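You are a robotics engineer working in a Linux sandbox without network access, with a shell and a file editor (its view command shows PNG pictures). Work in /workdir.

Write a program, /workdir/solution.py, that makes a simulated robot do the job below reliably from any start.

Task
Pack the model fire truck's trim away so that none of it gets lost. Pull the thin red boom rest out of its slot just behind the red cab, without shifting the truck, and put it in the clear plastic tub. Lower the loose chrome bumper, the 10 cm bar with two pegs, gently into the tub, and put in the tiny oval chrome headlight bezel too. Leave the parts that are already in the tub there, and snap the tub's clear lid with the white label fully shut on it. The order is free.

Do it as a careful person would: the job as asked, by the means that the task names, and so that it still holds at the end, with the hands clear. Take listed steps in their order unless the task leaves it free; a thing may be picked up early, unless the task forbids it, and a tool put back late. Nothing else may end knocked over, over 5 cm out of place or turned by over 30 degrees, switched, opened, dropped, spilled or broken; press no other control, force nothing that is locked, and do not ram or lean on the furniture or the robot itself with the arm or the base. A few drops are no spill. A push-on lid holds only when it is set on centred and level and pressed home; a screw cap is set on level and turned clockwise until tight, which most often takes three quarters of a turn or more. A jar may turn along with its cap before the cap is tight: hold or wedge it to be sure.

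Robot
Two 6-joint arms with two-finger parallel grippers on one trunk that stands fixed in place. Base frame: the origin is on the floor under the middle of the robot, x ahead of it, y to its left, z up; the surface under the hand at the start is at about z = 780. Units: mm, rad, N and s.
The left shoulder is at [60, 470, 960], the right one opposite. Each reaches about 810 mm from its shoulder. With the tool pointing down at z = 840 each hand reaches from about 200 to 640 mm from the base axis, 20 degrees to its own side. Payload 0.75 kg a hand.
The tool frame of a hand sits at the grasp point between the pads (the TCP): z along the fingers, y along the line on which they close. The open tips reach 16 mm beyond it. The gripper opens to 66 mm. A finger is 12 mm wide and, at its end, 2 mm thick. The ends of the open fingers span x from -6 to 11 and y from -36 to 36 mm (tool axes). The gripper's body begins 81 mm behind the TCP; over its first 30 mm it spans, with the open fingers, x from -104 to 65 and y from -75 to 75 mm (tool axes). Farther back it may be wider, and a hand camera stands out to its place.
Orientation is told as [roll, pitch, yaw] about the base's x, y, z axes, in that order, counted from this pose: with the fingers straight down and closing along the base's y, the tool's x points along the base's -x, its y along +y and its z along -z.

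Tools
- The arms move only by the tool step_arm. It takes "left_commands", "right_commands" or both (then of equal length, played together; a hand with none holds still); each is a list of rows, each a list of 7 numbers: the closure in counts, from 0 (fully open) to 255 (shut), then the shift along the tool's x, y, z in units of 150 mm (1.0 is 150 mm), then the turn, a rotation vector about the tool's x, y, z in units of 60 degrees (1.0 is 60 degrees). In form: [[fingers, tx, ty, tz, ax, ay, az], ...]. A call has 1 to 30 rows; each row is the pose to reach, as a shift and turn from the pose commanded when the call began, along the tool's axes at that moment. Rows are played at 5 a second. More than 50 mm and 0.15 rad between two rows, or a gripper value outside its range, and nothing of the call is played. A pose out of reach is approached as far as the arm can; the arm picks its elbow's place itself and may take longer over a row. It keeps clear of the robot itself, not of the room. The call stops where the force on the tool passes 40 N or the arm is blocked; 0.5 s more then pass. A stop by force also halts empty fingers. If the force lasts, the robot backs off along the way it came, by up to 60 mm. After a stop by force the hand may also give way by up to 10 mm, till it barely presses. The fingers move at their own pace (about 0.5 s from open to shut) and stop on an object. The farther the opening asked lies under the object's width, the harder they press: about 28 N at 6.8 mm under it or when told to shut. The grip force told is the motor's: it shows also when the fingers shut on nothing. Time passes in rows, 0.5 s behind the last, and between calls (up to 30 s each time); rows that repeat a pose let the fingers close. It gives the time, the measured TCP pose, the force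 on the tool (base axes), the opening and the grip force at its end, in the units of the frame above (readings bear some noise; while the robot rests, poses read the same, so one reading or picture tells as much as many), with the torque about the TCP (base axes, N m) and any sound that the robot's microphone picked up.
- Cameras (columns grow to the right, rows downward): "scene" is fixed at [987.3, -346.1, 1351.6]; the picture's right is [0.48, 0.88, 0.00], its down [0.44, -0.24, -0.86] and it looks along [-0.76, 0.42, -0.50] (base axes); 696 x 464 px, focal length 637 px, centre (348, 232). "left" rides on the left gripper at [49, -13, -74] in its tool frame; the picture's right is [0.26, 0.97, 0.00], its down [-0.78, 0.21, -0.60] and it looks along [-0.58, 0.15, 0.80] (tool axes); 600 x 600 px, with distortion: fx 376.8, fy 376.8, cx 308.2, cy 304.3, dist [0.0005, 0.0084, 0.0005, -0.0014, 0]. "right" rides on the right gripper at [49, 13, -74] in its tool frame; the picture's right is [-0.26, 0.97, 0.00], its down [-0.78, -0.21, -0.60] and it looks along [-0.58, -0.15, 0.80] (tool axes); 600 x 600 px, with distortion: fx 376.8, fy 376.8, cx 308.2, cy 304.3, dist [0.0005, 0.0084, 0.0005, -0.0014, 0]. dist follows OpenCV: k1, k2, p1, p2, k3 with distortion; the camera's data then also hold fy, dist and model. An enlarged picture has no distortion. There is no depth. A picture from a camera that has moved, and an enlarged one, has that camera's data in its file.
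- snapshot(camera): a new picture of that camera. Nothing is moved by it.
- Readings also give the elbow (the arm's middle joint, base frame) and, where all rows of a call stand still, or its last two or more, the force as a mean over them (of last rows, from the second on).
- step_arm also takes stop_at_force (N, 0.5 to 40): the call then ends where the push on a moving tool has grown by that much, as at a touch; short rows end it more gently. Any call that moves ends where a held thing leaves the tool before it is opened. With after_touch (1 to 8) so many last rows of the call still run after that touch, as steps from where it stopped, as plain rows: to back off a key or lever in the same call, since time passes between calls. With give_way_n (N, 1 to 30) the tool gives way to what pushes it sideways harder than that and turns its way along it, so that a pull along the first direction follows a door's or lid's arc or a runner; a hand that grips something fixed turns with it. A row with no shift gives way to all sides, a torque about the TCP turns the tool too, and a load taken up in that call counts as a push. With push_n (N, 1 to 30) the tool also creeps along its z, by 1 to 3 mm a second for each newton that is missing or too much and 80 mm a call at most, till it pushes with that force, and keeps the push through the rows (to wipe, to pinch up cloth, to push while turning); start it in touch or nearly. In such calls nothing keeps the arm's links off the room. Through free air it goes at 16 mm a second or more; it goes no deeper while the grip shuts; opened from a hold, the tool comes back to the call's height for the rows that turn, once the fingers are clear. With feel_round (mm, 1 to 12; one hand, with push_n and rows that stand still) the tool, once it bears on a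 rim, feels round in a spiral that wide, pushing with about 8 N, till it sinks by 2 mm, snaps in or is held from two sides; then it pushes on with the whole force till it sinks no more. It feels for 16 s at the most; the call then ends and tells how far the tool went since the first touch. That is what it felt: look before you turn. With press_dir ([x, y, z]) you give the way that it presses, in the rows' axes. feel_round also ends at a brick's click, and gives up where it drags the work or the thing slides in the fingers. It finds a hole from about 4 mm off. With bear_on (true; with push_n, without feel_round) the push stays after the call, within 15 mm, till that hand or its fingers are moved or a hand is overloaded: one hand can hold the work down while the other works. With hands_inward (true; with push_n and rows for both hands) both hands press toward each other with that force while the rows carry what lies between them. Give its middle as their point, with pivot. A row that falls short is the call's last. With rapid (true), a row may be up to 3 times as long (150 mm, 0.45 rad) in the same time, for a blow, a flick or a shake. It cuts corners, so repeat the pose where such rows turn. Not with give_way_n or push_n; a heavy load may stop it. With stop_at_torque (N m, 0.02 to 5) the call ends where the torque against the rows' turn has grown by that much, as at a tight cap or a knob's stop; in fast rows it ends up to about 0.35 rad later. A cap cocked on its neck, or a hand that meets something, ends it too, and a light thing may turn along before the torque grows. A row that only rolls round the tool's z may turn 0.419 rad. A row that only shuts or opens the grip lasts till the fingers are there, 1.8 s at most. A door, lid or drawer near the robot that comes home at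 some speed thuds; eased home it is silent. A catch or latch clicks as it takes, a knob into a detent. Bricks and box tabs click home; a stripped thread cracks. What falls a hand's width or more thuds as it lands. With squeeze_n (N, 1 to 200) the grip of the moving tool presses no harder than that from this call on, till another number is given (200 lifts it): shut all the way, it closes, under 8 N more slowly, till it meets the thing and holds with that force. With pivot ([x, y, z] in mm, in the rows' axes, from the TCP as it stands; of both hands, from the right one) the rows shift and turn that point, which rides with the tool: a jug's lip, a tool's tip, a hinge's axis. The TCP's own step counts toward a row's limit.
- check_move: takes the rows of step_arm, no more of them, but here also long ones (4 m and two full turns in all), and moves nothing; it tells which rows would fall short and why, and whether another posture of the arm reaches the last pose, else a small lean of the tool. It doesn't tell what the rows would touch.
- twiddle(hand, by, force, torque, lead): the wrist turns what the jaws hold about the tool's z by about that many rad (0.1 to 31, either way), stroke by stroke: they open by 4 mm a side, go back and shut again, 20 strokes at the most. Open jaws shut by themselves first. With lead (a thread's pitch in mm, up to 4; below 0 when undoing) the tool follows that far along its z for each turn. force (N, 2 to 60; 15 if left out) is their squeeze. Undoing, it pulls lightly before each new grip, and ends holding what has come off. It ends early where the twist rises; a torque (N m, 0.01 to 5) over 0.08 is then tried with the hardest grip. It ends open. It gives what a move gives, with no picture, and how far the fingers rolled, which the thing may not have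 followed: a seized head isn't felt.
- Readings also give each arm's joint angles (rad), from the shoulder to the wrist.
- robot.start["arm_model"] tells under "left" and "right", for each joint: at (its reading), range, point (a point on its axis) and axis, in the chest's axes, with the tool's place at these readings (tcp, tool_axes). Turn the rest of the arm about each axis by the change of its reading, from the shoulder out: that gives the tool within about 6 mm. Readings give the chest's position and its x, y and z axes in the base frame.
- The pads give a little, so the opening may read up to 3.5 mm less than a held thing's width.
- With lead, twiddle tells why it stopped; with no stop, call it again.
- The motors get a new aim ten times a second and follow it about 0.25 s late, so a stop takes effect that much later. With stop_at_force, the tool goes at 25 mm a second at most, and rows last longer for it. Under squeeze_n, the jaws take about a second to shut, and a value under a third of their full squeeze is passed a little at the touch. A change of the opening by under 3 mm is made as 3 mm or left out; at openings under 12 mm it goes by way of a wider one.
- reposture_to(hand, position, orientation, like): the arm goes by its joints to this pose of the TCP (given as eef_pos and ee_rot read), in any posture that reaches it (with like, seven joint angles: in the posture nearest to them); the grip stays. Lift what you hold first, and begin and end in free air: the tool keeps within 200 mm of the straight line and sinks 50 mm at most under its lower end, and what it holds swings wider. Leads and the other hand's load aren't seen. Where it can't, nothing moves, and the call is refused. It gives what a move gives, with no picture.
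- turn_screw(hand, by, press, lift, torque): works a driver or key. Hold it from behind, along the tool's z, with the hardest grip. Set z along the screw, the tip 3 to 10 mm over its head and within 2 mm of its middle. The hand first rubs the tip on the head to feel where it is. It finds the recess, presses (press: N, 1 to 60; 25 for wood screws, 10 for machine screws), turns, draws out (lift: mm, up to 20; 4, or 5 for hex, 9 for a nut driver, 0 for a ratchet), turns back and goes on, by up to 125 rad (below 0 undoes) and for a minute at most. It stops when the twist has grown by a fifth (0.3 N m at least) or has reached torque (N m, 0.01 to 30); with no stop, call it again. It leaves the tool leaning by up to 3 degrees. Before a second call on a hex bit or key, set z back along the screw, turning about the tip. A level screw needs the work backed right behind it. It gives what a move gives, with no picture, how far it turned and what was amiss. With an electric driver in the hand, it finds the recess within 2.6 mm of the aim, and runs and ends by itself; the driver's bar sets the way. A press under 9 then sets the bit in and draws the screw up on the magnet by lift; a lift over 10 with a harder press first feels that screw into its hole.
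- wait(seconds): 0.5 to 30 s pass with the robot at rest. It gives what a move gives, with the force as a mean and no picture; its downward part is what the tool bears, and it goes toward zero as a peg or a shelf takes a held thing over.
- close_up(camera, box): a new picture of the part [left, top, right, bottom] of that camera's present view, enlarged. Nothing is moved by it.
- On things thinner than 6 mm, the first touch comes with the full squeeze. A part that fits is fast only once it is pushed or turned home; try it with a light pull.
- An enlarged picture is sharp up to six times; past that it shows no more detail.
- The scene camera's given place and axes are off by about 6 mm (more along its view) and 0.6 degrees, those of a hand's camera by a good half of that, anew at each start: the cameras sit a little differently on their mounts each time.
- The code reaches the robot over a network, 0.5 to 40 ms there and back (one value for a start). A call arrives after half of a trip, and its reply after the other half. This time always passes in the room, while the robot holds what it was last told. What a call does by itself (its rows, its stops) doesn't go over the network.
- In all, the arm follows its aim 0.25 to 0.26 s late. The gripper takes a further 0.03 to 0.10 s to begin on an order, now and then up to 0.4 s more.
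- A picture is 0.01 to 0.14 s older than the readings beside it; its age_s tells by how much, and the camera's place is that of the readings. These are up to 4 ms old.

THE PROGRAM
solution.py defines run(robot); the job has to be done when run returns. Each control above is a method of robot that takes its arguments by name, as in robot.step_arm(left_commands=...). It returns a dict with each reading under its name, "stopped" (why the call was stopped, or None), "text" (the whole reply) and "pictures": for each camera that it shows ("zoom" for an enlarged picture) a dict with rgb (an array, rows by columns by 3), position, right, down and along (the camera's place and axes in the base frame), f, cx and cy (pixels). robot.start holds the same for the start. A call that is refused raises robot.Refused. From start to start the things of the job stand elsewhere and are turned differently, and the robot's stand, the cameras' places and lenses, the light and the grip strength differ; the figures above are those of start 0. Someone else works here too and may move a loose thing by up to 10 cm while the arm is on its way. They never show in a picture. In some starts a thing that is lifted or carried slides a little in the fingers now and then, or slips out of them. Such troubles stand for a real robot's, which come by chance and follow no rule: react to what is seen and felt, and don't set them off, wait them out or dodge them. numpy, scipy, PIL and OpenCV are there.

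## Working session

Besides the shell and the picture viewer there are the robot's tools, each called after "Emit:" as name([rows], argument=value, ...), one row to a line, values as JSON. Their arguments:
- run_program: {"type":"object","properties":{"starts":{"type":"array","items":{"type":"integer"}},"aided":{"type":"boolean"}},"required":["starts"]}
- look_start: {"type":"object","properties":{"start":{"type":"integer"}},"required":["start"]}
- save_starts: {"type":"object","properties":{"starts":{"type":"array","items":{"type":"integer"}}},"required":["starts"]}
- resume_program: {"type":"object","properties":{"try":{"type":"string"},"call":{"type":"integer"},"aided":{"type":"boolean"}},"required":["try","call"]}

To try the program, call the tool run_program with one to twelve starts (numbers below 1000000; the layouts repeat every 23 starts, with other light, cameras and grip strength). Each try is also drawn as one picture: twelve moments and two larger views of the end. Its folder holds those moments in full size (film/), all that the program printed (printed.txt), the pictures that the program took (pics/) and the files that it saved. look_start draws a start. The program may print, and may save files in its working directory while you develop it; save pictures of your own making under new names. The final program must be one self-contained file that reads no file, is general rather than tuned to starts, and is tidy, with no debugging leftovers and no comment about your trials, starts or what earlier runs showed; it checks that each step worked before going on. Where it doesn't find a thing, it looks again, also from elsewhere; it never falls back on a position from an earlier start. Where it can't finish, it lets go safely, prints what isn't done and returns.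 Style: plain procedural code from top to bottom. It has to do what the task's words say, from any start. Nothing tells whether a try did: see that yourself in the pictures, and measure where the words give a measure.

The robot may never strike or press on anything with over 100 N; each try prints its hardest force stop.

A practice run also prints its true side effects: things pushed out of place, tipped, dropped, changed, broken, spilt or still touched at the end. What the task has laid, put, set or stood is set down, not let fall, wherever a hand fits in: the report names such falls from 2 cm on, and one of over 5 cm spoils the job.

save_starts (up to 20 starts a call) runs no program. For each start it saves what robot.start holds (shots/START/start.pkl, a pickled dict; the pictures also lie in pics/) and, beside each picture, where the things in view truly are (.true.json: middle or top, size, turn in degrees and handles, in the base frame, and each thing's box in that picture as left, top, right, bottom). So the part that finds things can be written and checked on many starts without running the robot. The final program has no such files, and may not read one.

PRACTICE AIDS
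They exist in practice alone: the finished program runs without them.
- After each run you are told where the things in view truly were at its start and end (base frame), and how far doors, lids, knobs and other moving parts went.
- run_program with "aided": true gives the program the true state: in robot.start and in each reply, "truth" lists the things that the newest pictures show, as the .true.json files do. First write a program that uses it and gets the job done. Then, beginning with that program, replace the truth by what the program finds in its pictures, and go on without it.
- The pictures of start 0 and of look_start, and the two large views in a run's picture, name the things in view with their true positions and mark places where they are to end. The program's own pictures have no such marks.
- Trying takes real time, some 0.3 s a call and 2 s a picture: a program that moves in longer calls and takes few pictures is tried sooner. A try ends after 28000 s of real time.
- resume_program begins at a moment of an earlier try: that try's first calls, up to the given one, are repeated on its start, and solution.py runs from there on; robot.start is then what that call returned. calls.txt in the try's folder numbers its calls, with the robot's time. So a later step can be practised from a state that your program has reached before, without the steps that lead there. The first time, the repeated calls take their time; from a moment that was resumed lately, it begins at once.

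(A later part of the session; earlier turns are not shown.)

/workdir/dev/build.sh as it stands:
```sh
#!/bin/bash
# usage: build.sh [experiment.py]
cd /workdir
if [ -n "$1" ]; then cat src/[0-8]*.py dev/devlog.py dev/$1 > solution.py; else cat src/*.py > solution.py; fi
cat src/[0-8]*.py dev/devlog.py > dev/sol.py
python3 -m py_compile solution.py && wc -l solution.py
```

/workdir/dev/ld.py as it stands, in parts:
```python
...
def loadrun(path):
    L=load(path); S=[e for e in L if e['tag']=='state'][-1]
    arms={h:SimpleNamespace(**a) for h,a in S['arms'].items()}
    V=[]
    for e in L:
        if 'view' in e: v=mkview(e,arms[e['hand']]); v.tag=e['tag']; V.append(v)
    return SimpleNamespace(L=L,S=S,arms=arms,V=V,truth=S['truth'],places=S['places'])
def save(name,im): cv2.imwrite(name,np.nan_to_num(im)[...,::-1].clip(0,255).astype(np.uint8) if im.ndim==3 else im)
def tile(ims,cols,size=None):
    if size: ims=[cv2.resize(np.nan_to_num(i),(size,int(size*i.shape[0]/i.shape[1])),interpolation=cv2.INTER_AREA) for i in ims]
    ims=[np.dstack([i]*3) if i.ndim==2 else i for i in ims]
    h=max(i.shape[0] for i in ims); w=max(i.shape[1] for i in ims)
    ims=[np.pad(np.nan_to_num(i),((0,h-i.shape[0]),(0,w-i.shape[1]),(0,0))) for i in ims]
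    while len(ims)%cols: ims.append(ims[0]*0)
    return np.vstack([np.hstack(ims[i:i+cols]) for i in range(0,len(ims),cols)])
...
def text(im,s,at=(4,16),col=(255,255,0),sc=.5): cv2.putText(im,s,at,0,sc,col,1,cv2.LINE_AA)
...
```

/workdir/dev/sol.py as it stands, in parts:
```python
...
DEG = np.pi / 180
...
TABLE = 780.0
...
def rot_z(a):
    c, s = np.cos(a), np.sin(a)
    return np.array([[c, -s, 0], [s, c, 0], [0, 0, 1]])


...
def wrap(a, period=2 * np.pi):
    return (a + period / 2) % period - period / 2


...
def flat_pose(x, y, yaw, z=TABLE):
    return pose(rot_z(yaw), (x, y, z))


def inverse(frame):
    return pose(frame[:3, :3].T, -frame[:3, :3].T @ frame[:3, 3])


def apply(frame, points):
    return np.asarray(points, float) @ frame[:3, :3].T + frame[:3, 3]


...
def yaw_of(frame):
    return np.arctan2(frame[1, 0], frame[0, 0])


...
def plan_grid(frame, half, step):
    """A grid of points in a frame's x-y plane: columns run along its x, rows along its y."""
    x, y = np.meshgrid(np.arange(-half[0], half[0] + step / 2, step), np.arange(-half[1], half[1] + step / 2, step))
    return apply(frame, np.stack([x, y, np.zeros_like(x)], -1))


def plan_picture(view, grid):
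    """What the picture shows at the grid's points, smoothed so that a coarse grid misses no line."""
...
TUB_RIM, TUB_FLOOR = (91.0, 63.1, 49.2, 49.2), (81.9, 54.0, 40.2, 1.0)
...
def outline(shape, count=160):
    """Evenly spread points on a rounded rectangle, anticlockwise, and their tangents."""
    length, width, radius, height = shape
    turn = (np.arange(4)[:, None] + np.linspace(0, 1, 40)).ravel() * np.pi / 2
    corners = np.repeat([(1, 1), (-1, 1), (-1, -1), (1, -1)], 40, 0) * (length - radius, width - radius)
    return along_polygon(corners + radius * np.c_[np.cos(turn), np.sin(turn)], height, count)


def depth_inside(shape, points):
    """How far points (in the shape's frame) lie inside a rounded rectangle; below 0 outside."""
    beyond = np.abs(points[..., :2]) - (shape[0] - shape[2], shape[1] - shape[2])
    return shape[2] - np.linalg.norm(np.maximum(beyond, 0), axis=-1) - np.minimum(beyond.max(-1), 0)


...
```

View /workdir/dev/m1.png

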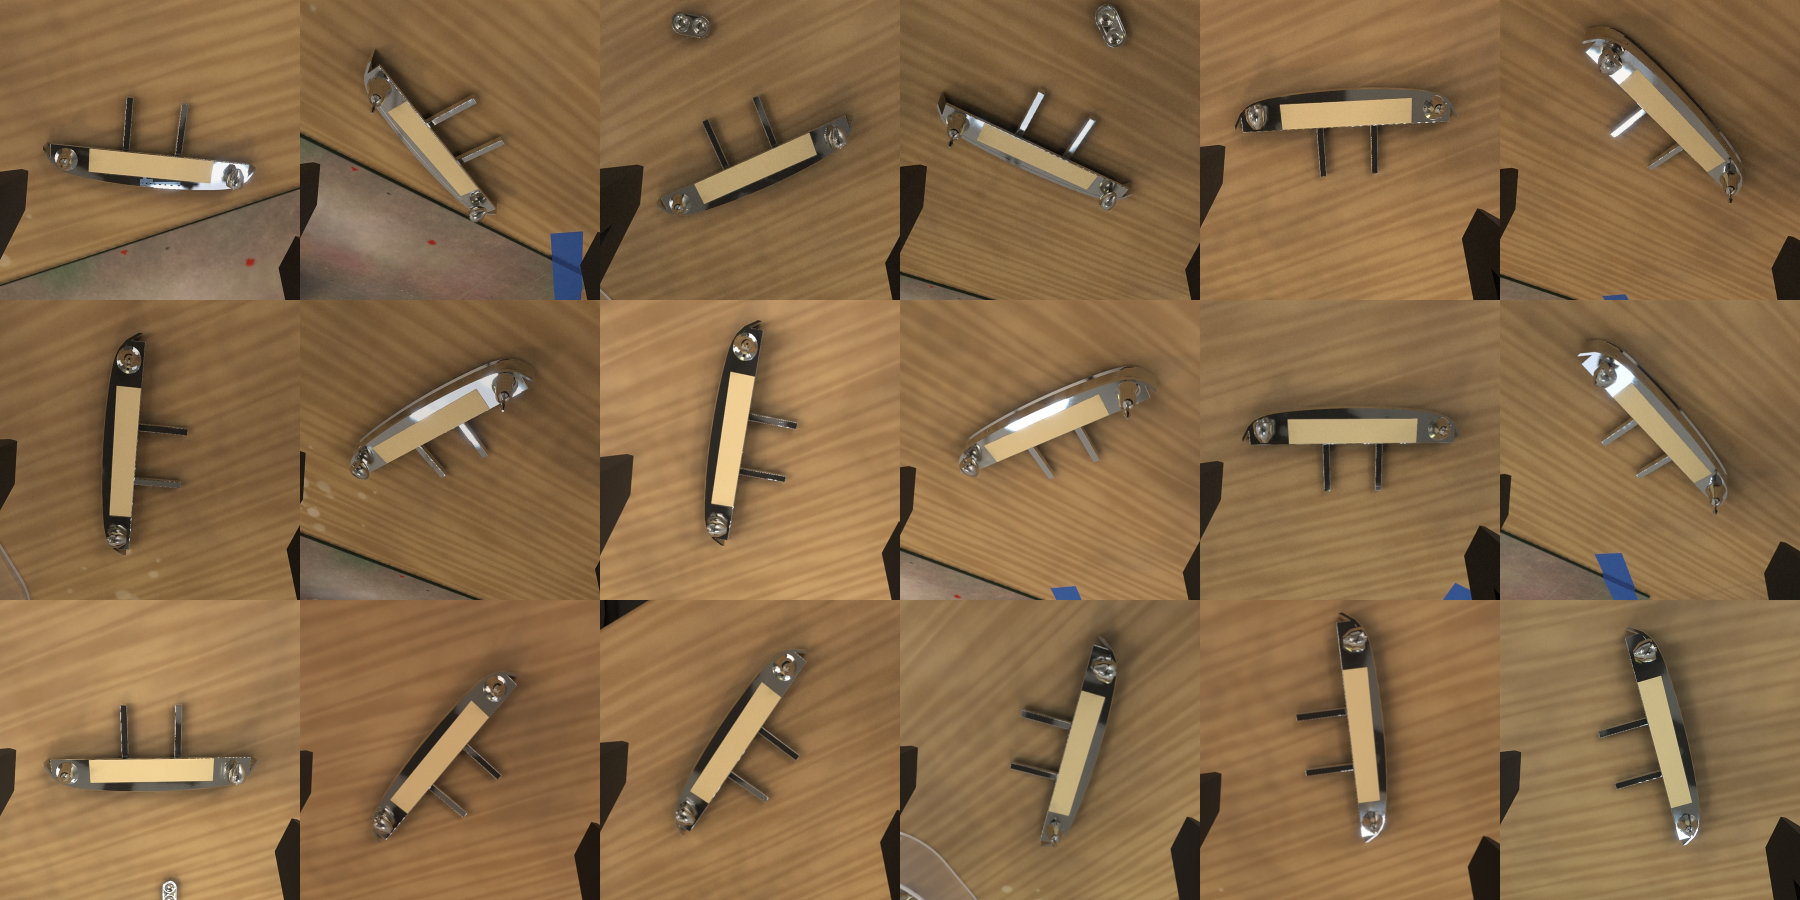

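View /workdir/dev/m2.png

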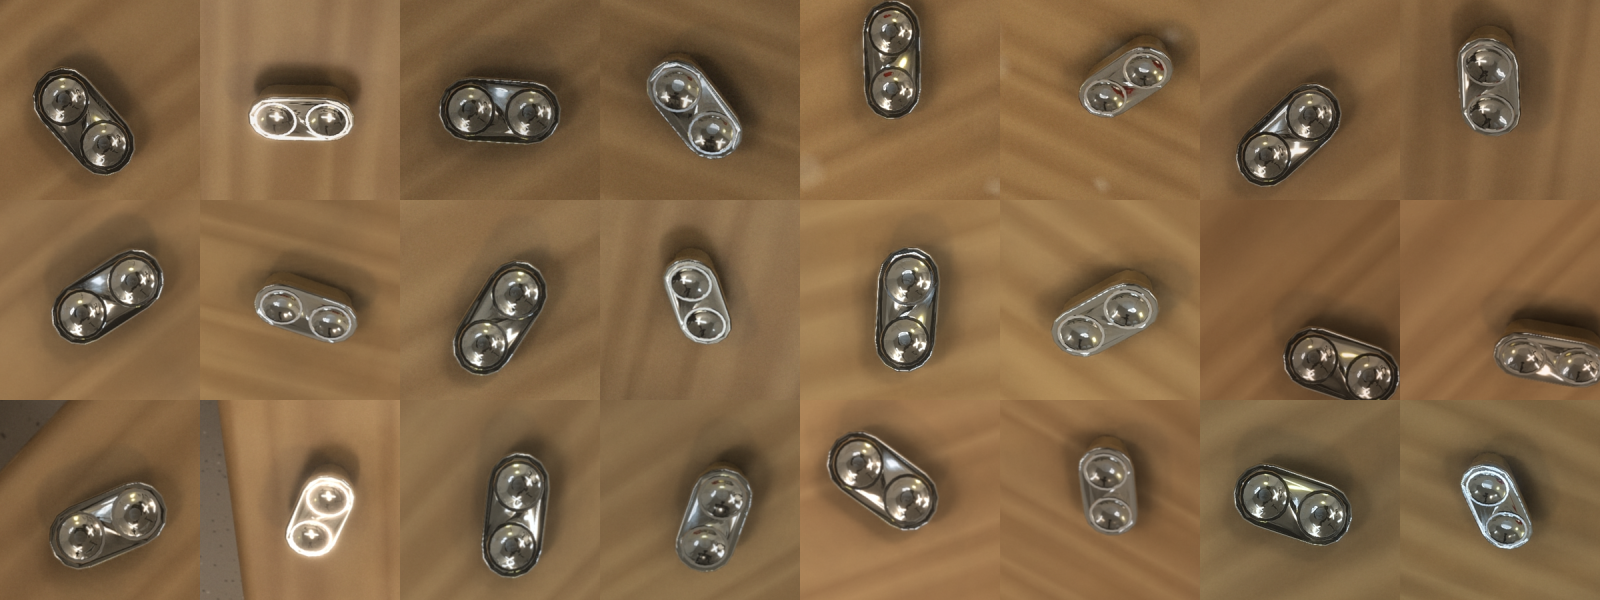

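```bash
cd /workdir/dev; cat > t20.py <<'E'
from ld import *
ims=[]
for s in (3,6,4):
    R=loadrun(f'020_start{s}'); t=R.truth['chrome bumper']; off=R.places['tub'][:2,3]-R.truth['parts tub']['centre'][:2]
    z=[v for v in R.V if v.tag=='bumper_zoom']
    for h in (4,7,10,13):
        F=flat_pose(*(np.array(t['centre'][:2])+off),t['yaw']*DEG+np.pi/2,TABLE+h)
        g=plan_grid(F,(58,26),0.25)
        a,b=[np.nan_to_num(plan_picture(v,g)) for v in z]
        im=np.dstack([a.mean(2),b.mean(2),b.mean(2)])*1.3
        text(im,f'{s} h={h}'); ims.append(im)
save('m1.png',tile(ims,4))
E
python3 t20.py
```

```text
(no output)
```

View /workdir/dev/m1.png

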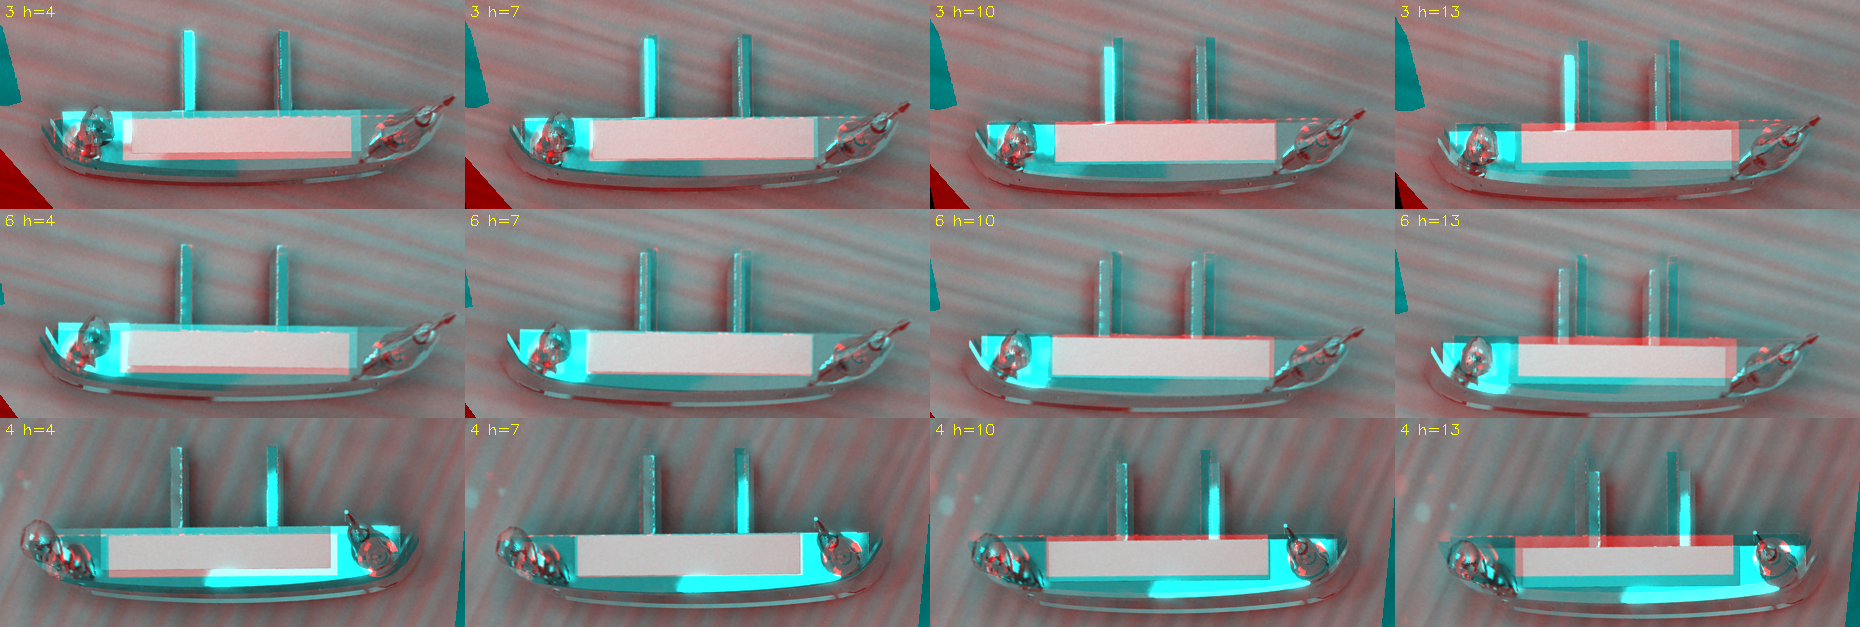

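```bash
cd /workdir/dev; cat > t21.py <<'E'
from ld import *
ims=[]
for s in (5,9,4):
    R=loadrun(f'020_start{s}'); t=R.truth['chrome bumper']; off=R.places['tub'][:2,3]-R.truth['parts tub']['centre'][:2]
    z=[v for v in R.V if v.tag=='bumper_zoom'][0]
    F=flat_pose(*(np.array(t['centre'][:2])+off),t['yaw']*DEG+np.pi/2,TABLE+8)@flat_pose(0,8.5,np.pi,0)
    g=plan_grid(F,(55,35),0.125)
    im=np.nan_to_num(plan_picture(z,g)).copy()
    for x in range(-50,51,10): cv2.line(im,(int((x+55)*8),0),(int((x+55)*8),600),(0,255,255),1)
    for y in range(-30,31,10): cv2.line(im,(0,int((y+35)*8)),(900,int((y+35)*8)),(0,255,255),1)
    ims.append(im[150:])
R=loadrun(f'020_start5'); t=R.truth['headlight bezel']; off=R.places['tub'][:2,3]-R.truth['parts tub']['centre'][:2]
z=[v for v in R.V if v.tag=='bezel_zoom'][0]
g=plan_grid(flat_pose(*(np.array(t['centre'][:2])+off),t['yaw']*DEG,TABLE+4),(12,6),1/32)
im=np.nan_to_num(plan_picture(z,g)).copy()
for x in range(-12,13,2): cv2.line(im,(int((x+12)*32),0),(int((x+12)*32),600),(0,255,255),1)
for y in range(-6,7,2): cv2.line(im,(0,int((y+6)*32)),(900,int((y+6)*32)),(0,255,255),1)
ims.append(im)
save('m1.png',tile(ims,2))
E
python3 t21.py
```

```text
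(no output)
```

View /workdir/dev/m1.png

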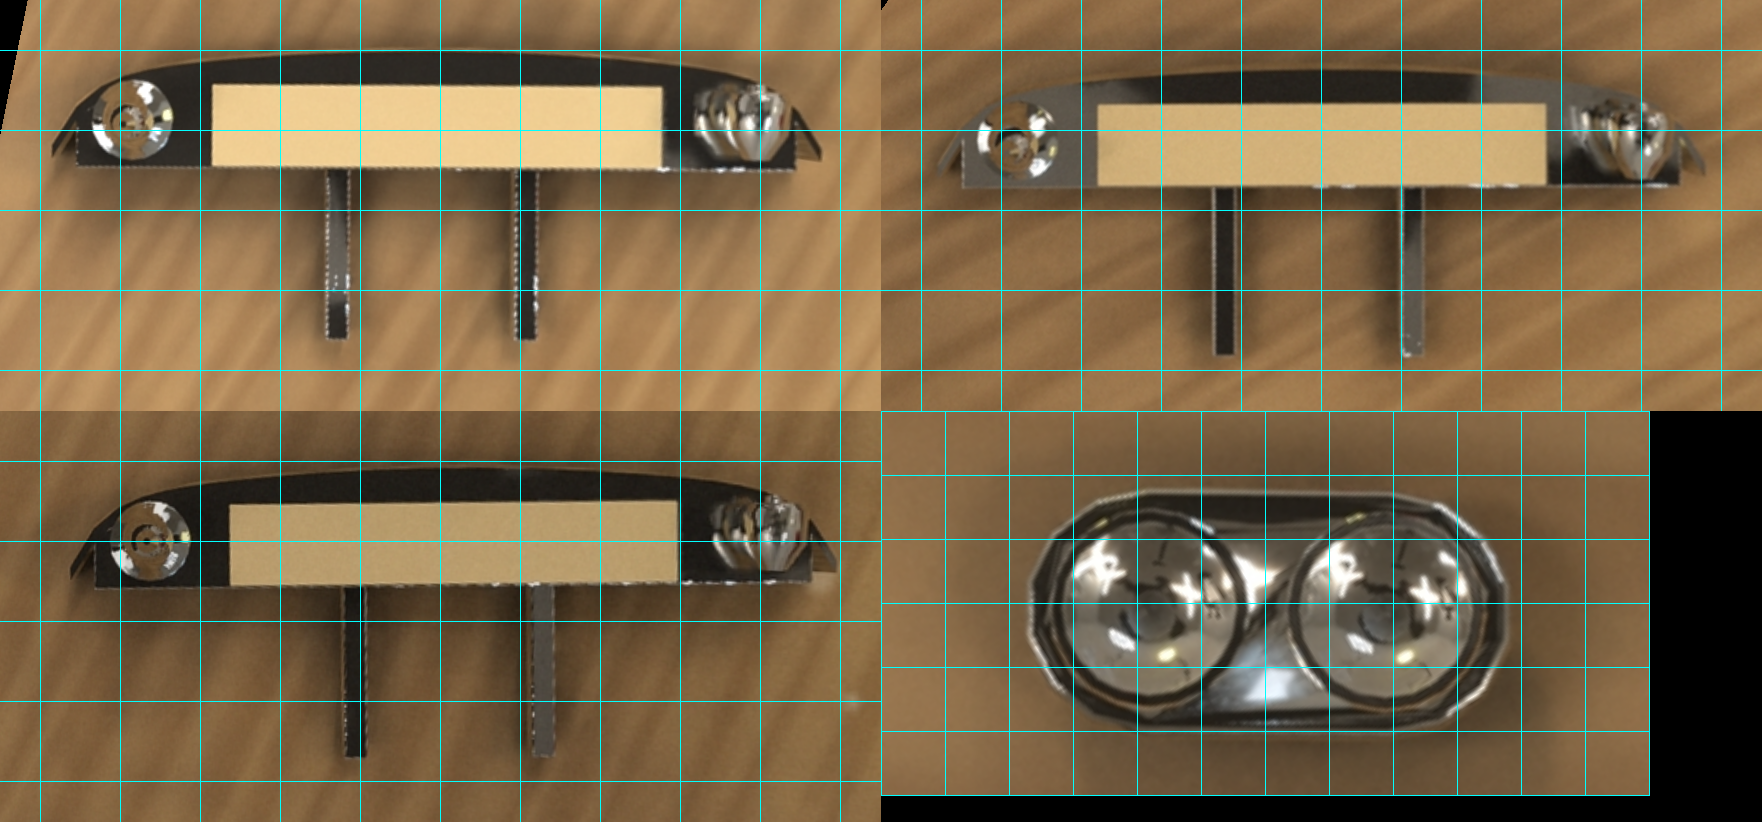

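```bash
cd /workdir; cat > src/60_parts.py <<'E'


# ---------------------------------------------------------------- finding the loose parts
# A part lying on the table is known by its shape from above: polygons that stand out from what is
# round them. Its frame lies on the table under the place where it is gripped, with x along its length.

def box(left, right, near, far):
    return np.array([(left, near), (right, near), (right, far), (left, far)], float)


def mirrored(half):
    """The polygon of which this is the half with x above 0."""
    return np.vstack([half, np.array(half)[::-1] * (-1, 1)]).astype(float)


PARTS = {
    "bumper": SimpleNamespace(
        shapes=[mirrored([(0, -7.3), (20, -6.6), (30, -5.5), (40, -2.8), (45, 1.5), (48, 5.5), (45, 7.3)]),
                box(10.3, 13.3, 7, 29), box(-13.3, -10.3, 7, 29)],
        blank=[box(-28, 28, -2.9, 7.3)], face=7.5, height=25.0, turn=360, width=14.6, pinch=2.5),
    "bezel": SimpleNamespace(
        shapes=[outline((7.5, 3.75, 3.74, 0), 24)[0][:, :2]], blank=[], face=3.5, height=4.0, turn=180, width=7.5, pinch=0.0),
    "boom rest": SimpleNamespace(
        shapes=[mirrored([(18, -8.8), (18, 6), (21, 9), (21, 18.2), (18, 18.2), (17, 8.8)])],
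        blank=[], face=3.0, height=3.0, turn=360, width=17.7, pinch=0.0)}


def strangeness(plan, step):
    """From 0 to 1, how much each point of a plan picture differs from the surface round it; NaN where unseen."""
    logs = np.log(plan + 20)
    unseen = np.isnan(logs[..., 0])
    apart = np.zeros(unseen.shape, np.float32)
    if unseen.all():
        return apart + np.nan
    every = max(1, round(1.5 / step))
    for feature, weight in ((logs[..., 1], 0.8), (logs[..., 2] - logs[..., 0], 1.3), (logs[..., 0] - logs[..., 1], 1.0)):
        feature = np.where(unseen, 0, feature - np.nanmedian(feature))
        coarse = cv2.medianBlur(np.clip(128 + 70 * feature[::every, ::every], 0, 255).astype(np.uint8), 31)
        ground = cv2.resize((coarse.astype(np.float32) - 128) / 70, feature.shape[::-1])
        apart += (weight * (feature - ground)) ** 2
    return np.where(unseen, np.nan, apart ** 2 / (apart ** 2 + 0.35 ** 4))


def drawn(polygons, yaw, step, radius):
    """A square mask, 2 * radius + 1 cells wide, of these polygons turned by yaw."""
    fine = np.zeros((4 * (2 * radius + 1),) * 2, np.uint8)
    for polygon in polygons:
        corners = 4 * (polygon @ rot_z(yaw)[:2, :2].T / step + radius) + 1.5
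        cv2.fillPoly(fine, [np.round(corners * 16).astype(np.int32)], 255, shift=4)
    return cv2.resize(fine, None, fx=0.25, fy=0.25, interpolation=cv2.INTER_AREA).astype(np.float32) / 255


def match_part(view, name, centre, half, step, yaws, count=1):
    """The places round `centre` where the picture looks most like this part, as (score, pose), best first."""
    part = PARTS[name]
    grid = plan_grid(flat_pose(*centre[:2], 0, centre[2] + part.face), half, step)
    strange = strangeness(plan_picture(view, grid), step)
    radius = int((np.linalg.norm(np.vstack(part.shapes), axis=1).max() + 6) / step)
    best, best_yaw = np.full(strange.shape, -1.0), np.zeros(strange.shape)
    for yaw in yaws:
        whole = drawn(part.shapes, yaw, step, radius)
        inside = np.maximum(whole - drawn(part.blank, yaw, step, radius), 0)
        around = (1 - whole) * (ndimage.distance_transform_edt(whole < 0.5) * step < 5)
        stencil = (inside / inside.sum() - around / around.sum()).astype(np.float32)
        score = cv2.filter2D(np.nan_to_num(strange, nan=0.3), -1, stencil, borderType=cv2.BORDER_REPLICATE)
        best_yaw[score > best] = yaw
        best = np.maximum(best, score)
    found = []
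    for _ in range(count):
        row, column = np.unravel_index(best.argmax(), best.shape)
        found.append((float(best[row, column]), flat_pose(*grid[row, column, :2], best_yaw[row, column], centre[2])))
        best[np.linalg.norm(grid - grid[row, column], axis=-1) < radius * step] = -1
    return found
E
cd dev; ./build.sh exp_f.py; cat > t22.py <<'E'
from ld import *
import sys
for s in range(1,13):
    R=loadrun(f'020_start{s}'); off=R.places['tub'][:2,3]-R.truth['parts tub']['centre'][:2]
    for name,tn,step,dy in(('bumper','chrome bumper',1.5,10),('bezel','headlight bezel',1.0,30)):
        t=R.truth[tn]; T=flat_pose(*(np.array(t['centre'][:2])+off),t['yaw']*DEG+(-np.pi/2 if name=='bumper' else 0))
        if name=='bumper': T=T@flat_pose(0,-10.5,0,0)
        good=[];bad=[]; t0=time.time()
        for v in R.V:
            if v.tag!='survey': continue
            c=v.camera[:3,3].copy(); c[2]=TABLE; c[0]=370
            for sc,p in match_part(v,name,c,(170,260),step,np.arange(0,PARTS[name].turn,dy)*DEG,4):
                if np.linalg.norm(p[:2,3]-T[:2,3])<9: good.append((round(sc,2),int(wrap(yaw_of(p)-yaw_of(T),PARTS[name].turn*DEG)/DEG)))
                elif depth_inside(TUB_RIM,apply(inverse(R.places['tub']),p[:3,3]))<0 and depth_inside(TUB_RIM,apply(inverse(R.places['lid']),p[:3,3]))<0: bad.append((round(sc,2),*p[:2,3].astype(int).tolist()))
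        print(s,name,good,sorted(bad)[::-1][:3],round(time.time()-t0,1))
E
python3 t22.py
```

```text
920 solution.py
1 bumper [(0.51, 4)] [(0.42, 504, 339), (0.41, 510, -381), (0.4, 504, 344)] 1.5
1 bezel [(0.69, -4), (0.76, -4)] [(0.53, 449, 181), (0.52, 481, 261), (0.49, 523, -384)] 0.8
2 bumper [(0.44, 2), (0.49, 2), (0.3, -177)] [(0.41, 510, -388), (0.41, 506, 337), (0.4, 506, 342)] 1.5
2 bezel [(0.62, 4), (0.7, 4), (0.71, 4)] [(0.52, 478, -351), (0.5, 362, 263), (0.49, 511, -378)] 0.7
3 bumper [(0.51, -1), (0.49, -1), (0.31, 8)] [(0.41, 506, -387), (0.41, 500, 344), (0.41, 497, 339)] 1.6
3 bezel [(0.72, -5), (0.69, -5)] [(0.48, 336, 317), (0.47, 469, 318), (0.47, 469, 317)] 0.7
4 bumper [(0.33, -2), (0.52, -2)] [(0.42, 507, -339), (0.41, 510, 387), (0.41, 509, -344)] 1.5
4 bezel [(0.7, -6), (0.7, -6)] [(0.55, 483, 355), (0.49, 351, 230), (0.47, 478, 365)] 0.7
5 bumper [(0.28, -8), (0.47, 1)] [(0.41, 512, -384), (0.4, 503, 338), (0.39, 512, 349)] 1.4
5 bezel [(0.71, 5), (0.67, 5), (0.58, 5), (0.61, 5)] [(0.55, 484, -347), (0.47, 475, 319), (0.47, 475, 317)] 0.7
6 bumper [(0.39, -4), (0.37, 5)] [(0.42, 512, -382), (0.4, 507, 344), (0.39, 504, 340)] 1.6
6 bezel [(0.68, 3), (0.69, 3)] [(0.47, 480, -358), (0.47, 477, 315), (0.47, 476, 321)] 0.8
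7 bumper [(0.49, -1), (0.52, -1), (0.2, -161)] [(0.41, 509, -381), (0.41, 506, 338), (0.4, 507, 343)] 1.6
7 bezel [(0.7, -10)] [(0.48, 477, -354), (0.48, 476, 316), (0.47, 476, 318)] 0.8
8 bumper [(0.5, -1), (0.43, -1)] [(0.42, 518, 341), (0.42, 513, -385), (0.32, 521, 327)] 1.7
8 bezel [(0.67, 0), (0.71, 0), (0.58, 0)] [(0.55, 491, -351), (0.49, 521, 334), (0.47, 490, 309)] 0.7
9 bumper [(0.38, 3), (0.45, 3)] [(0.44, 515, -387), (0.41, 506, -385), (0.4, 516, 351)] 1.6
9 bezel [(0.7, -6)] [(0.48, 475, -358), (0.47, 478, 314), (0.47, 474, -359)] 0.7
10 bumper [(0.25, -6), (0.48, 4), (0.23, -6), (0.48, 4)] [(0.41, 518, 156), (0.41, 516, 152), (0.33, 228, 69)] 1.5
10 bezel [(0.66, -8), (0.7, -8), (0.69, -8)] [(0.5, 231, 39), (0.47, 479, 117), (0.46, 478, 118)] 0.6
11 bumper [(0.24, 2), (0.44, 2), (0.24, -177)] [(0.42, 503, 336), (0.41, 506, -390), (0.4, 501, 340)] 1.5
11 bezel [(0.7, -6), (0.7, -6)] [(0.51, 435, 236), (0.47, 472, 315), (0.47, 468, -358)] 0.7
12 bumper [(0.47, -1), (0.32, -1)] [(0.43, 524, -389), (0.41, 504, -384), (0.4, 507, 341)] 1.4
12 bezel [(0.59, 18), (0.7, 18), (0.68, -11)] [(0.49, 514, 338), (0.48, 474, -355), (0.47, 476, 318)] 0.6
```

```bash
cd /workdir/dev; cat > t23.py <<'E'
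from ld import *
ims=[]
for s,i in ((1,1),(6,1),(10,2)):
    R=loadrun(f'020_start{s}'); v=[v for v in R.V if v.tag=='survey'][i]
    c=v.camera[:3,3].copy(); c[2]=TABLE+5; c[0]=370
    g=plan_grid(flat_pose(*c[:2],0,c[2]),(170,200),1.0); p=plan_picture(v,g); ims+=[p,np.nan_to_num(strangeness(p,1.0),nan=.3)*255]
for s in (1,6,10):
    R=loadrun(f'020_start{s}'); v=[v for v in R.V if v.tag=='bumper_zoom'][0]; t=R.truth['chrome bumper']
    g=plan_grid(flat_pose(*t['centre'][:2],0,TABLE+7.5),(68,68),0.4); p=plan_picture(v,g); ims+=[p,np.nan_to_num(strangeness(p,0.4),nan=.3)*255]
save('m1.png',tile(ims,6,280))
E
python3 t23.py
```

```text
(no output)
```

View /workdir/dev/m1.png

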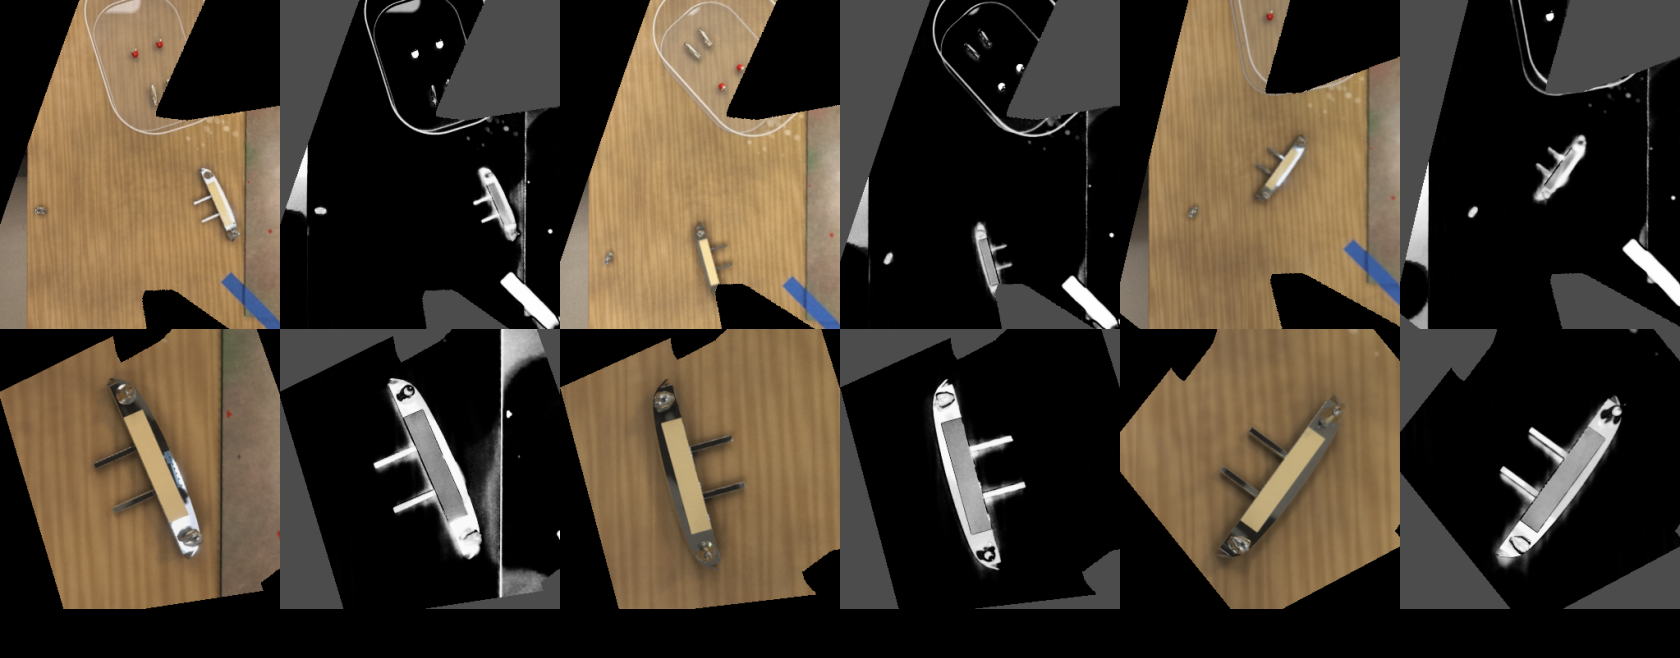

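```bash
cd /workdir/dev; cat > t24.py <<'E'
from ld import *
ims=[]
for s in range(1,13):
    R=loadrun(f'020_start{s}'); off=R.places['tub'][:2,3]-R.truth['parts tub']['centre'][:2]; t=R.truth['boom rest']
    for v in [v for v in R.V if v.tag=='rest_zoom'][:2]:
        g=plan_grid(flat_pose(*(np.array(t['centre'][:2])+off),0,868),(38,12),0.2); p=np.nan_to_num(plan_picture(v,g))
        red=np.log(p[...,0]+20)-np.log(p[...,1]+20)
        im=np.vstack([p,np.dstack([np.clip(red,0,1.2)/1.2*255]*3)[30:-30]]).copy(); text(im,str(s)); 
        for x in(-21,21): cv2.line(im,(int((38+x)*5),0),(int((38+x)*5),30),(0,0,255),1)
        ims.append(im)
save('m1.png',tile(ims,4))
E
python3 t24.py
```

```text
(no output)
```

View /workdir/dev/m1.png

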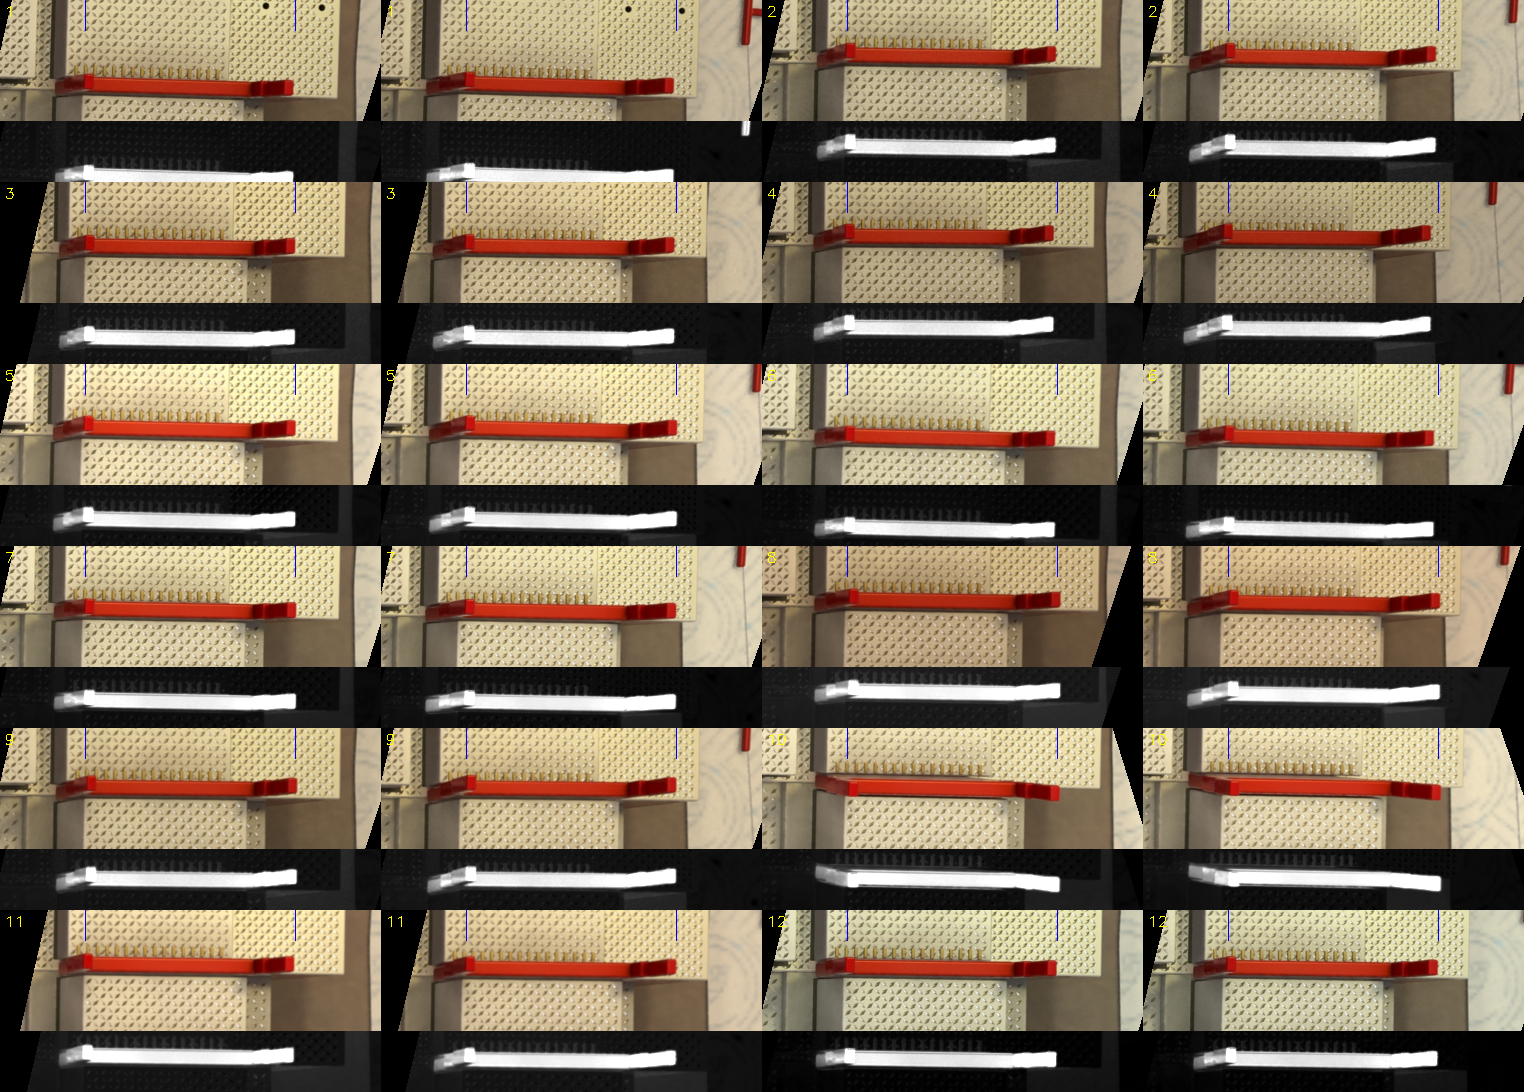

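```bash
cd /workdir; cat > src/60_parts.py <<'E'


# ---------------------------------------------------------------- the parts' looks
# A part is known by its shape from above, at the height of its upper face. Its frame lies on the
# table under the place where it is gripped, with x along its length.

def box(left, right, near, far):
    return np.array([(left, near), (right, near), (right, far), (left, far)], float)


def mirrored(half):
    """The polygon of which this is the half with x above 0."""
    return np.vstack([half, np.array(half)[::-1] * (-1, 1)]).astype(float)


def strangeness(plan, step, level=0.35):
    """From 0 to 1, how much each point of a plan picture differs from the surface round it; NaN where unseen."""
    logs = np.log(plan + 20)
    unseen = np.isnan(logs[..., 0])
    apart = np.zeros(unseen.shape, np.float32)
    if unseen.all():
        return apart + np.nan
    every = max(1, round(1.5 / step))
    for feature, weight in ((logs[..., 1], 0.8), (logs[..., 2] - logs[..., 0], 1.3), (logs[..., 0] - logs[..., 1], 1.0)):
        feature = np.where(unseen, 0, feature - np.nanmedian(feature))
        coarse = cv2.medianBlur(np.clip(128 + 70 * feature[::every, ::every], 0, 255).astype(np.uint8), 31)
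        ground = cv2.resize((coarse.astype(np.float32) - 128) / 70, feature.shape[::-1])
        apart += (weight * (feature - ground)) ** 2
    return np.where(unseen, np.nan, apart ** 2 / (apart ** 2 + level ** 4))


def redness(plan, step=None):
    return np.clip((np.log((plan[..., 0] + 20) / (plan[..., 1] + 20)) - 0.5) / 0.3, 0, 1)


def chromeness(plan, step):
    blueness = np.clip((np.log((plan[..., 2] + 20) / (plan[..., 0] + 20)) - 0.2) / 0.2, 0, 1)
    return strangeness(plan, step) * (1 - redness(plan)) * (1 - blueness)


def look(shapes, face, cue, turn, step):
    """Polygons at a height that show by a cue, look the same again after `turn` degrees and are sought in cells of `step`."""
    return SimpleNamespace(shapes=shapes, face=face, cue=cue, turn=turn * DEG, step=step,
                           radius=np.linalg.norm(np.vstack(shapes), axis=1).max())


HORN_TOP = 88.0
LOOKS = {
    "bumper": look([mirrored([(0, -7.3), (20, -6.6), (30, -5.5), (40, -2.8), (45, 1.5), (48, 5.5), (45, 7.3)]),
                    box(10.3, 13.3, 7, 29), box(-13.3, -10.3, 7, 29)], 7.5, chromeness, 360, 1.5),
    "bezel": look([outline((7.5, 3.75, 3.74, 0), 24)[0][:, :2]], 3.5, chromeness, 180, 1.0),
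    "boom rest": look([mirrored([(18, -8.8), (18, 6), (21, 9), (21, 18.2), (18, 18.2), (17, 8.8)])], 3.0, redness, 360, 1.5),
    "boom rest in its slot": look([box(-26.5, 21, -1.5, 1.5)], HORN_TOP, redness, 360, 1.0),
    "cab": look([box(-45, 45, -40, 40)], 95.0, redness, 180, 4.0)}


def drawn(polygons, yaw, step, radius):
    """A square mask, 2 * radius + 1 cells wide, of these polygons turned by yaw."""
    fine = np.zeros((4 * (2 * radius + 1),) * 2, np.uint8)
    for polygon in polygons:
        corners = 4 * (polygon @ rot_z(yaw)[:2, :2].T / step + radius) + 1.5
        cv2.fillPoly(fine, [np.round(corners * 16).astype(np.int32)], 255, shift=4)
    return cv2.resize(fine, None, fx=0.25, fy=0.25, interpolation=cv2.INTER_AREA).astype(np.float32) / 255


def matches(view, name, centre, half, yaws=None, step=None, count=1):
    """The places round `centre` where the picture looks most like this thing, as (score, pose), best first."""
    thing = LOOKS[name]
    step = step or thing.step
    yaws = np.arange(0, thing.turn, min(5.0 * step / thing.radius, 30 * DEG)) if yaws is None else yaws
    grid = plan_grid(flat_pose(*centre[:2], 0, centre[2] + thing.face), half, step)
    shown = np.nan_to_num(thing.cue(plan_picture(view, grid), step), nan=0.3).astype(np.float32)
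    best, best_yaw = np.full(shown.shape, -1.0), np.zeros(shown.shape)
    for yaw in yaws:
        inside = drawn(thing.shapes, yaw, step, int((thing.radius + 6) / step))
        around = (1 - inside) * (ndimage.distance_transform_edt(inside < 0.5) * step < 5)
        stencil = (inside / inside.sum() - around / around.sum()).astype(np.float32)
        score = cv2.filter2D(shown, -1, stencil, borderType=cv2.BORDER_REPLICATE)
        best_yaw[score > best] = yaw
        best = np.maximum(best, score)
    found = []
    for _ in range(count):
        row, column = np.unravel_index(best.argmax(), best.shape)
        found.append((float(best[row, column]), flat_pose(*grid[row, column, :2], best_yaw[row, column], centre[2])))
        best[np.linalg.norm(grid - grid[row, column], axis=-1) < thing.radius + 8] = -1
    return found


def match_closely(view, name, guess):
    """The score and the pose of a thing near this guess, to a fraction of a millimetre."""
    thing = LOOKS[name]
    half = (thing.radius + 16,) * 2
    yaws = yaw_of(guess) + np.linspace(-1, 1, 17) * min(8.0 / thing.radius, 40 * DEG)
    return matches(view, name, guess[:3, 3], half, yaws, max(0.25, thing.radius / 120))[0]
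E
cd dev; ./build.sh exp_f.py; cat > t22.py <<'E'
from ld import *
import sys
def outside(R,p): return depth_inside(TUB_RIM,apply(inverse(R.places['tub']),p[:3,3]))<0 and depth_inside(TUB_RIM,apply(inverse(R.places['lid']),p[:3,3]))<0
for s in range(1,13):
    R=loadrun(f'020_start{s}'); off=R.places['tub'][:2,3]-R.truth['parts tub']['centre'][:2]; dy=wrap(yaw_of(R.places['lid']),np.pi)
    for name,tn in(('bumper','chrome bumper'),('bezel','headlight bezel')):
        t=R.truth[tn]; T=flat_pose(*(np.array(t['centre'][:2])+off),t['yaw']*DEG+dy+(-np.pi/2 if name=='bumper' else 0))
        if name=='bumper': T=T@flat_pose(0,-11,0,0)
        good=[];bad=[]; t0=time.time()
        for v in R.V:
            if v.tag!='survey': continue
            c=v.camera[:3,3].copy(); c[2]=TABLE; c[0]=370
            for sc,p in matches(v,name,c,(170,260),count=4):
                if np.linalg.norm(p[:2,3]-T[:2,3])<9: good.append(round(sc,2))
                elif outside(R,p): bad.append((round(sc,2),*p[:2,3].astype(int).tolist()))
        v=[v for v in R.V if v.tag==name][0]; z=[v for v in R.V if v.tag==name+'_zoom'][0]
        sc,p=matches(v,name,T[:3,3],(80,80))[0]; sc2,p2=match_closely(z,name,p); d=inverse(T)@p2
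        print(s,name,good,sorted(bad)[::-1][:2],'| %.2f %.2f'%(sc,sc2),d[:2,3],round(wrap(yaw_of(d),LOOKS[name].turn)/DEG,1),round(time.time()-t0,1))
    t=R.truth['boom rest']; T=np.r_[np.array(t['centre'][:2])+off,TABLE]
    cabs=sorted([m for v in R.V if v.tag=='survey' for m in matches(v,'cab',np.array([640,v.camera[1,3],TABLE]),(120,300),[0])],key=lambda m:-m[0])
    v=[v for v in R.V if v.tag=='rest'][0]; z=[v for v in R.V if v.tag=='rest_zoom'][1]
    m=matches(v,'boom rest in its slot',T+(0,50,0),(90,130),np.arange(-30,31,5)*DEG,count=2); sc,p=match_closely(z,'boom rest in its slot',m[0][1])
    print('   cab',[(round(c[0],2),*(c[1][:2,3]-T[:2]).astype(int).tolist()) for c in cabs[:3]],'rest',[round(x[0],2) for x in m],round(sc,2),p[:2,3]-T[:2],round((yaw_of(p)-dy)/DEG,1))
E
python3 t22.py
```

```text
941 solution.py
1 bumper [0.4] [(0.4, 225, 56), (0.36, 225, 186)] | 0.43 0.55 [0.35 2.22] -0.5 1.8
1 bezel [0.34, 0.69, 0.76] [(0.53, 449, 181), (0.52, 481, 261)] | 0.71 0.79 [1.32 3.39] -0.3 0.8
   cab [(0.73, -19, 69), (0.52, -19, 76), (0.27, -119, -214)] rest [0.69, 0.42] 0.87 [-0.54  5.21] 1.9
2 bumper [0.44, 0.51] [(0.36, 360, 226), (0.34, 224, 344)] | 0.53 0.61 [-0.47 -0.73] -0.3 1.8
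2 bezel [0.62, 0.7, 0.71] [(0.5, 362, 263), (0.49, 357, 183)] | 0.74 0.78 [ 0.78 -0.67] 0.1 0.8
   cab [(0.73, -17, 64), (0.57, -17, 72), (0.24, -117, -131)] rest [0.66, 0.4] 0.84 [-0.79 -0.54] 0.1
3 bumper [0.48, 0.49, 0.39] [(0.33, 218, -292), (0.32, 219, 434)] | 0.51 0.61 [-1.14 -0.06] -0.5 1.8
3 bezel [0.72, 0.69] [(0.48, 336, 317), (0.47, 496, 353)] | 0.71 0.81 [0.15 0.89] -0.9 0.8
   cab [(0.73, -20, 64), (0.61, -20, 73), (0.24, -20, 61)] rest [0.74, 0.41] 0.86 [-0.29  0.96] 0.1
4 bumper [0.36, 0.52] [(0.31, 222, -317), (0.29, 219, -477)] | 0.54 0.64 [1.06 0.59] 0.2 1.8
4 bezel [0.7, 0.7] [(0.49, 351, 230), (0.44, 423, 188)] | 0.75 0.82 [0.41 1.46] -1.3 0.8
   cab [(0.74, -18, 65), (0.7, -14, 63), (0.27, -118, -232)] rest [0.74, 0.45] 0.85 [-1.79 -1.04] 0.7
5 bumper [0.5] [(0.37, 224, 80), (0.36, 224, 236)] | 0.53 0.60 [-1.23 -0.29] -0.0 1.8
5 bezel [0.71, 0.67, 0.58, 0.61] [(0.49, 227, 58), (0.44, 333, 266)] | 0.72 0.81 [-0.03  0.25] 1.1 0.7
   cab [(0.74, -18, 65), (0.65, -18, 70), (0.38, -18, 61)] rest [0.71, 0.42] 0.86 [-0.04  0.96] 0.1
6 bumper [0.44, 0.45] [(0.32, 371, 271), (0.31, 227, 72)] | 0.50 0.61 [-0.38 -1.66] 0.1 1.7
6 bezel [0.68, 0.69] [(0.44, 230, 58), (0.42, 506, -257)] | 0.72 0.81 [ 0.76 -1.8 ] -2.2 0.7
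   cab [(0.72, -21, 66), (0.58, -21, 75), (0.43, -21, 65)] rest [0.7, 0.43] 0.85 [-1.04  2.96] 1.9
7 bumper [0.5, 0.55, 0.27] [(0.3, 227, -244), (0.3, 225, 281)] | 0.55 0.57 [ 0.01 -0.  ] 0.1 1.9
7 bezel [0.7] [(0.46, 348, 239), (0.45, 503, 354)] | 0.74 0.82 [-0. -0.] -1.0 0.8
   cab [(0.73, -19, 65), (0.67, -15, 72), (0.27, -119, -217)] rest [0.78, 0.45] 0.87 [-0.29  0.96] -0.0
8 bumper [0.47, 0.47] [(0.34, 234, 271), (0.32, 233, -342)] | 0.53 0.60 [0.2  1.65] -0.6 1.8
8 bezel [0.67, 0.71, 0.58] [(0.45, 320, 331), (0.43, 512, 160)] | 0.69 0.77 [-0.78  0.14] 1.2 0.7
   cab [(0.75, -18, 64), (0.75, -14, 68), (0.29, -126, -129)] rest [0.79, 0.44] 0.87 [-0.04 -0.54] 0.2
9 bumper [0.38, 0.45] [(0.32, 225, -222), (0.31, 227, 256)] | 0.49 0.61 [-0.58  1.97] 0.6 1.9
9 bezel [0.7] [(0.46, 315, 209), (0.43, 507, 350)] | 0.71 0.79 [-1.09  0.62] -1.5 0.7
   cab [(0.74, -19, 64), (0.68, -19, 67), (0.27, -119, -221)] rest [0.72, 0.42] 0.86 [-0.29 -0.04] 0.5
10 bumper [0.43, 0.44] [(0.46, 227, 68), (0.34, 227, 272)] | 0.48 0.54 [0.71 0.47] -0.4 1.8
10 bezel [0.66, 0.7, 0.69] [(0.5, 231, 39), (0.46, 419, -16)] | 0.72 0.78 [0.69 1.69] 1.9 0.6
   cab [(0.75, -22, 69), (0.71, -18, 70), (0.38, -18, 64)] rest [0.76, 0.43] 0.89 [ 0.46 -0.04] 2.0
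11 bumper [0.44] [(0.32, 218, -438), (0.31, 221, 401)] | 0.48 0.57 [-1.1  -0.15] -0.2 1.8
11 bezel [0.7, 0.7] [(0.51, 435, 236), (0.45, 540, -406)] | 0.72 0.79 [ 1.91 -0.76] -0.8 0.7
   cab [(0.74, -20, 65), (0.65, -12, 72), (0.24, -12, 63)] rest [0.7, 0.44] 0.87 [-0.04 -0.29] 0.2
12 bumper [0.43] [(0.34, 360, 312), (0.33, 224, 242)] | 0.48 0.60 [-1.39  0.15] -0.5 1.8
12 bezel [0.59, 0.7, 0.68] [(0.43, 335, 309), (0.4, 336, 312)] | 0.68 0.78 [-0.73  0.3 ] -0.9 0.8
   cab [(0.77, -17, 69), (0.73, -21, 67), (0.27, -117, -219)] rest [0.77, 0.45] 0.86 [-0.04 -0.29] 0.1
```

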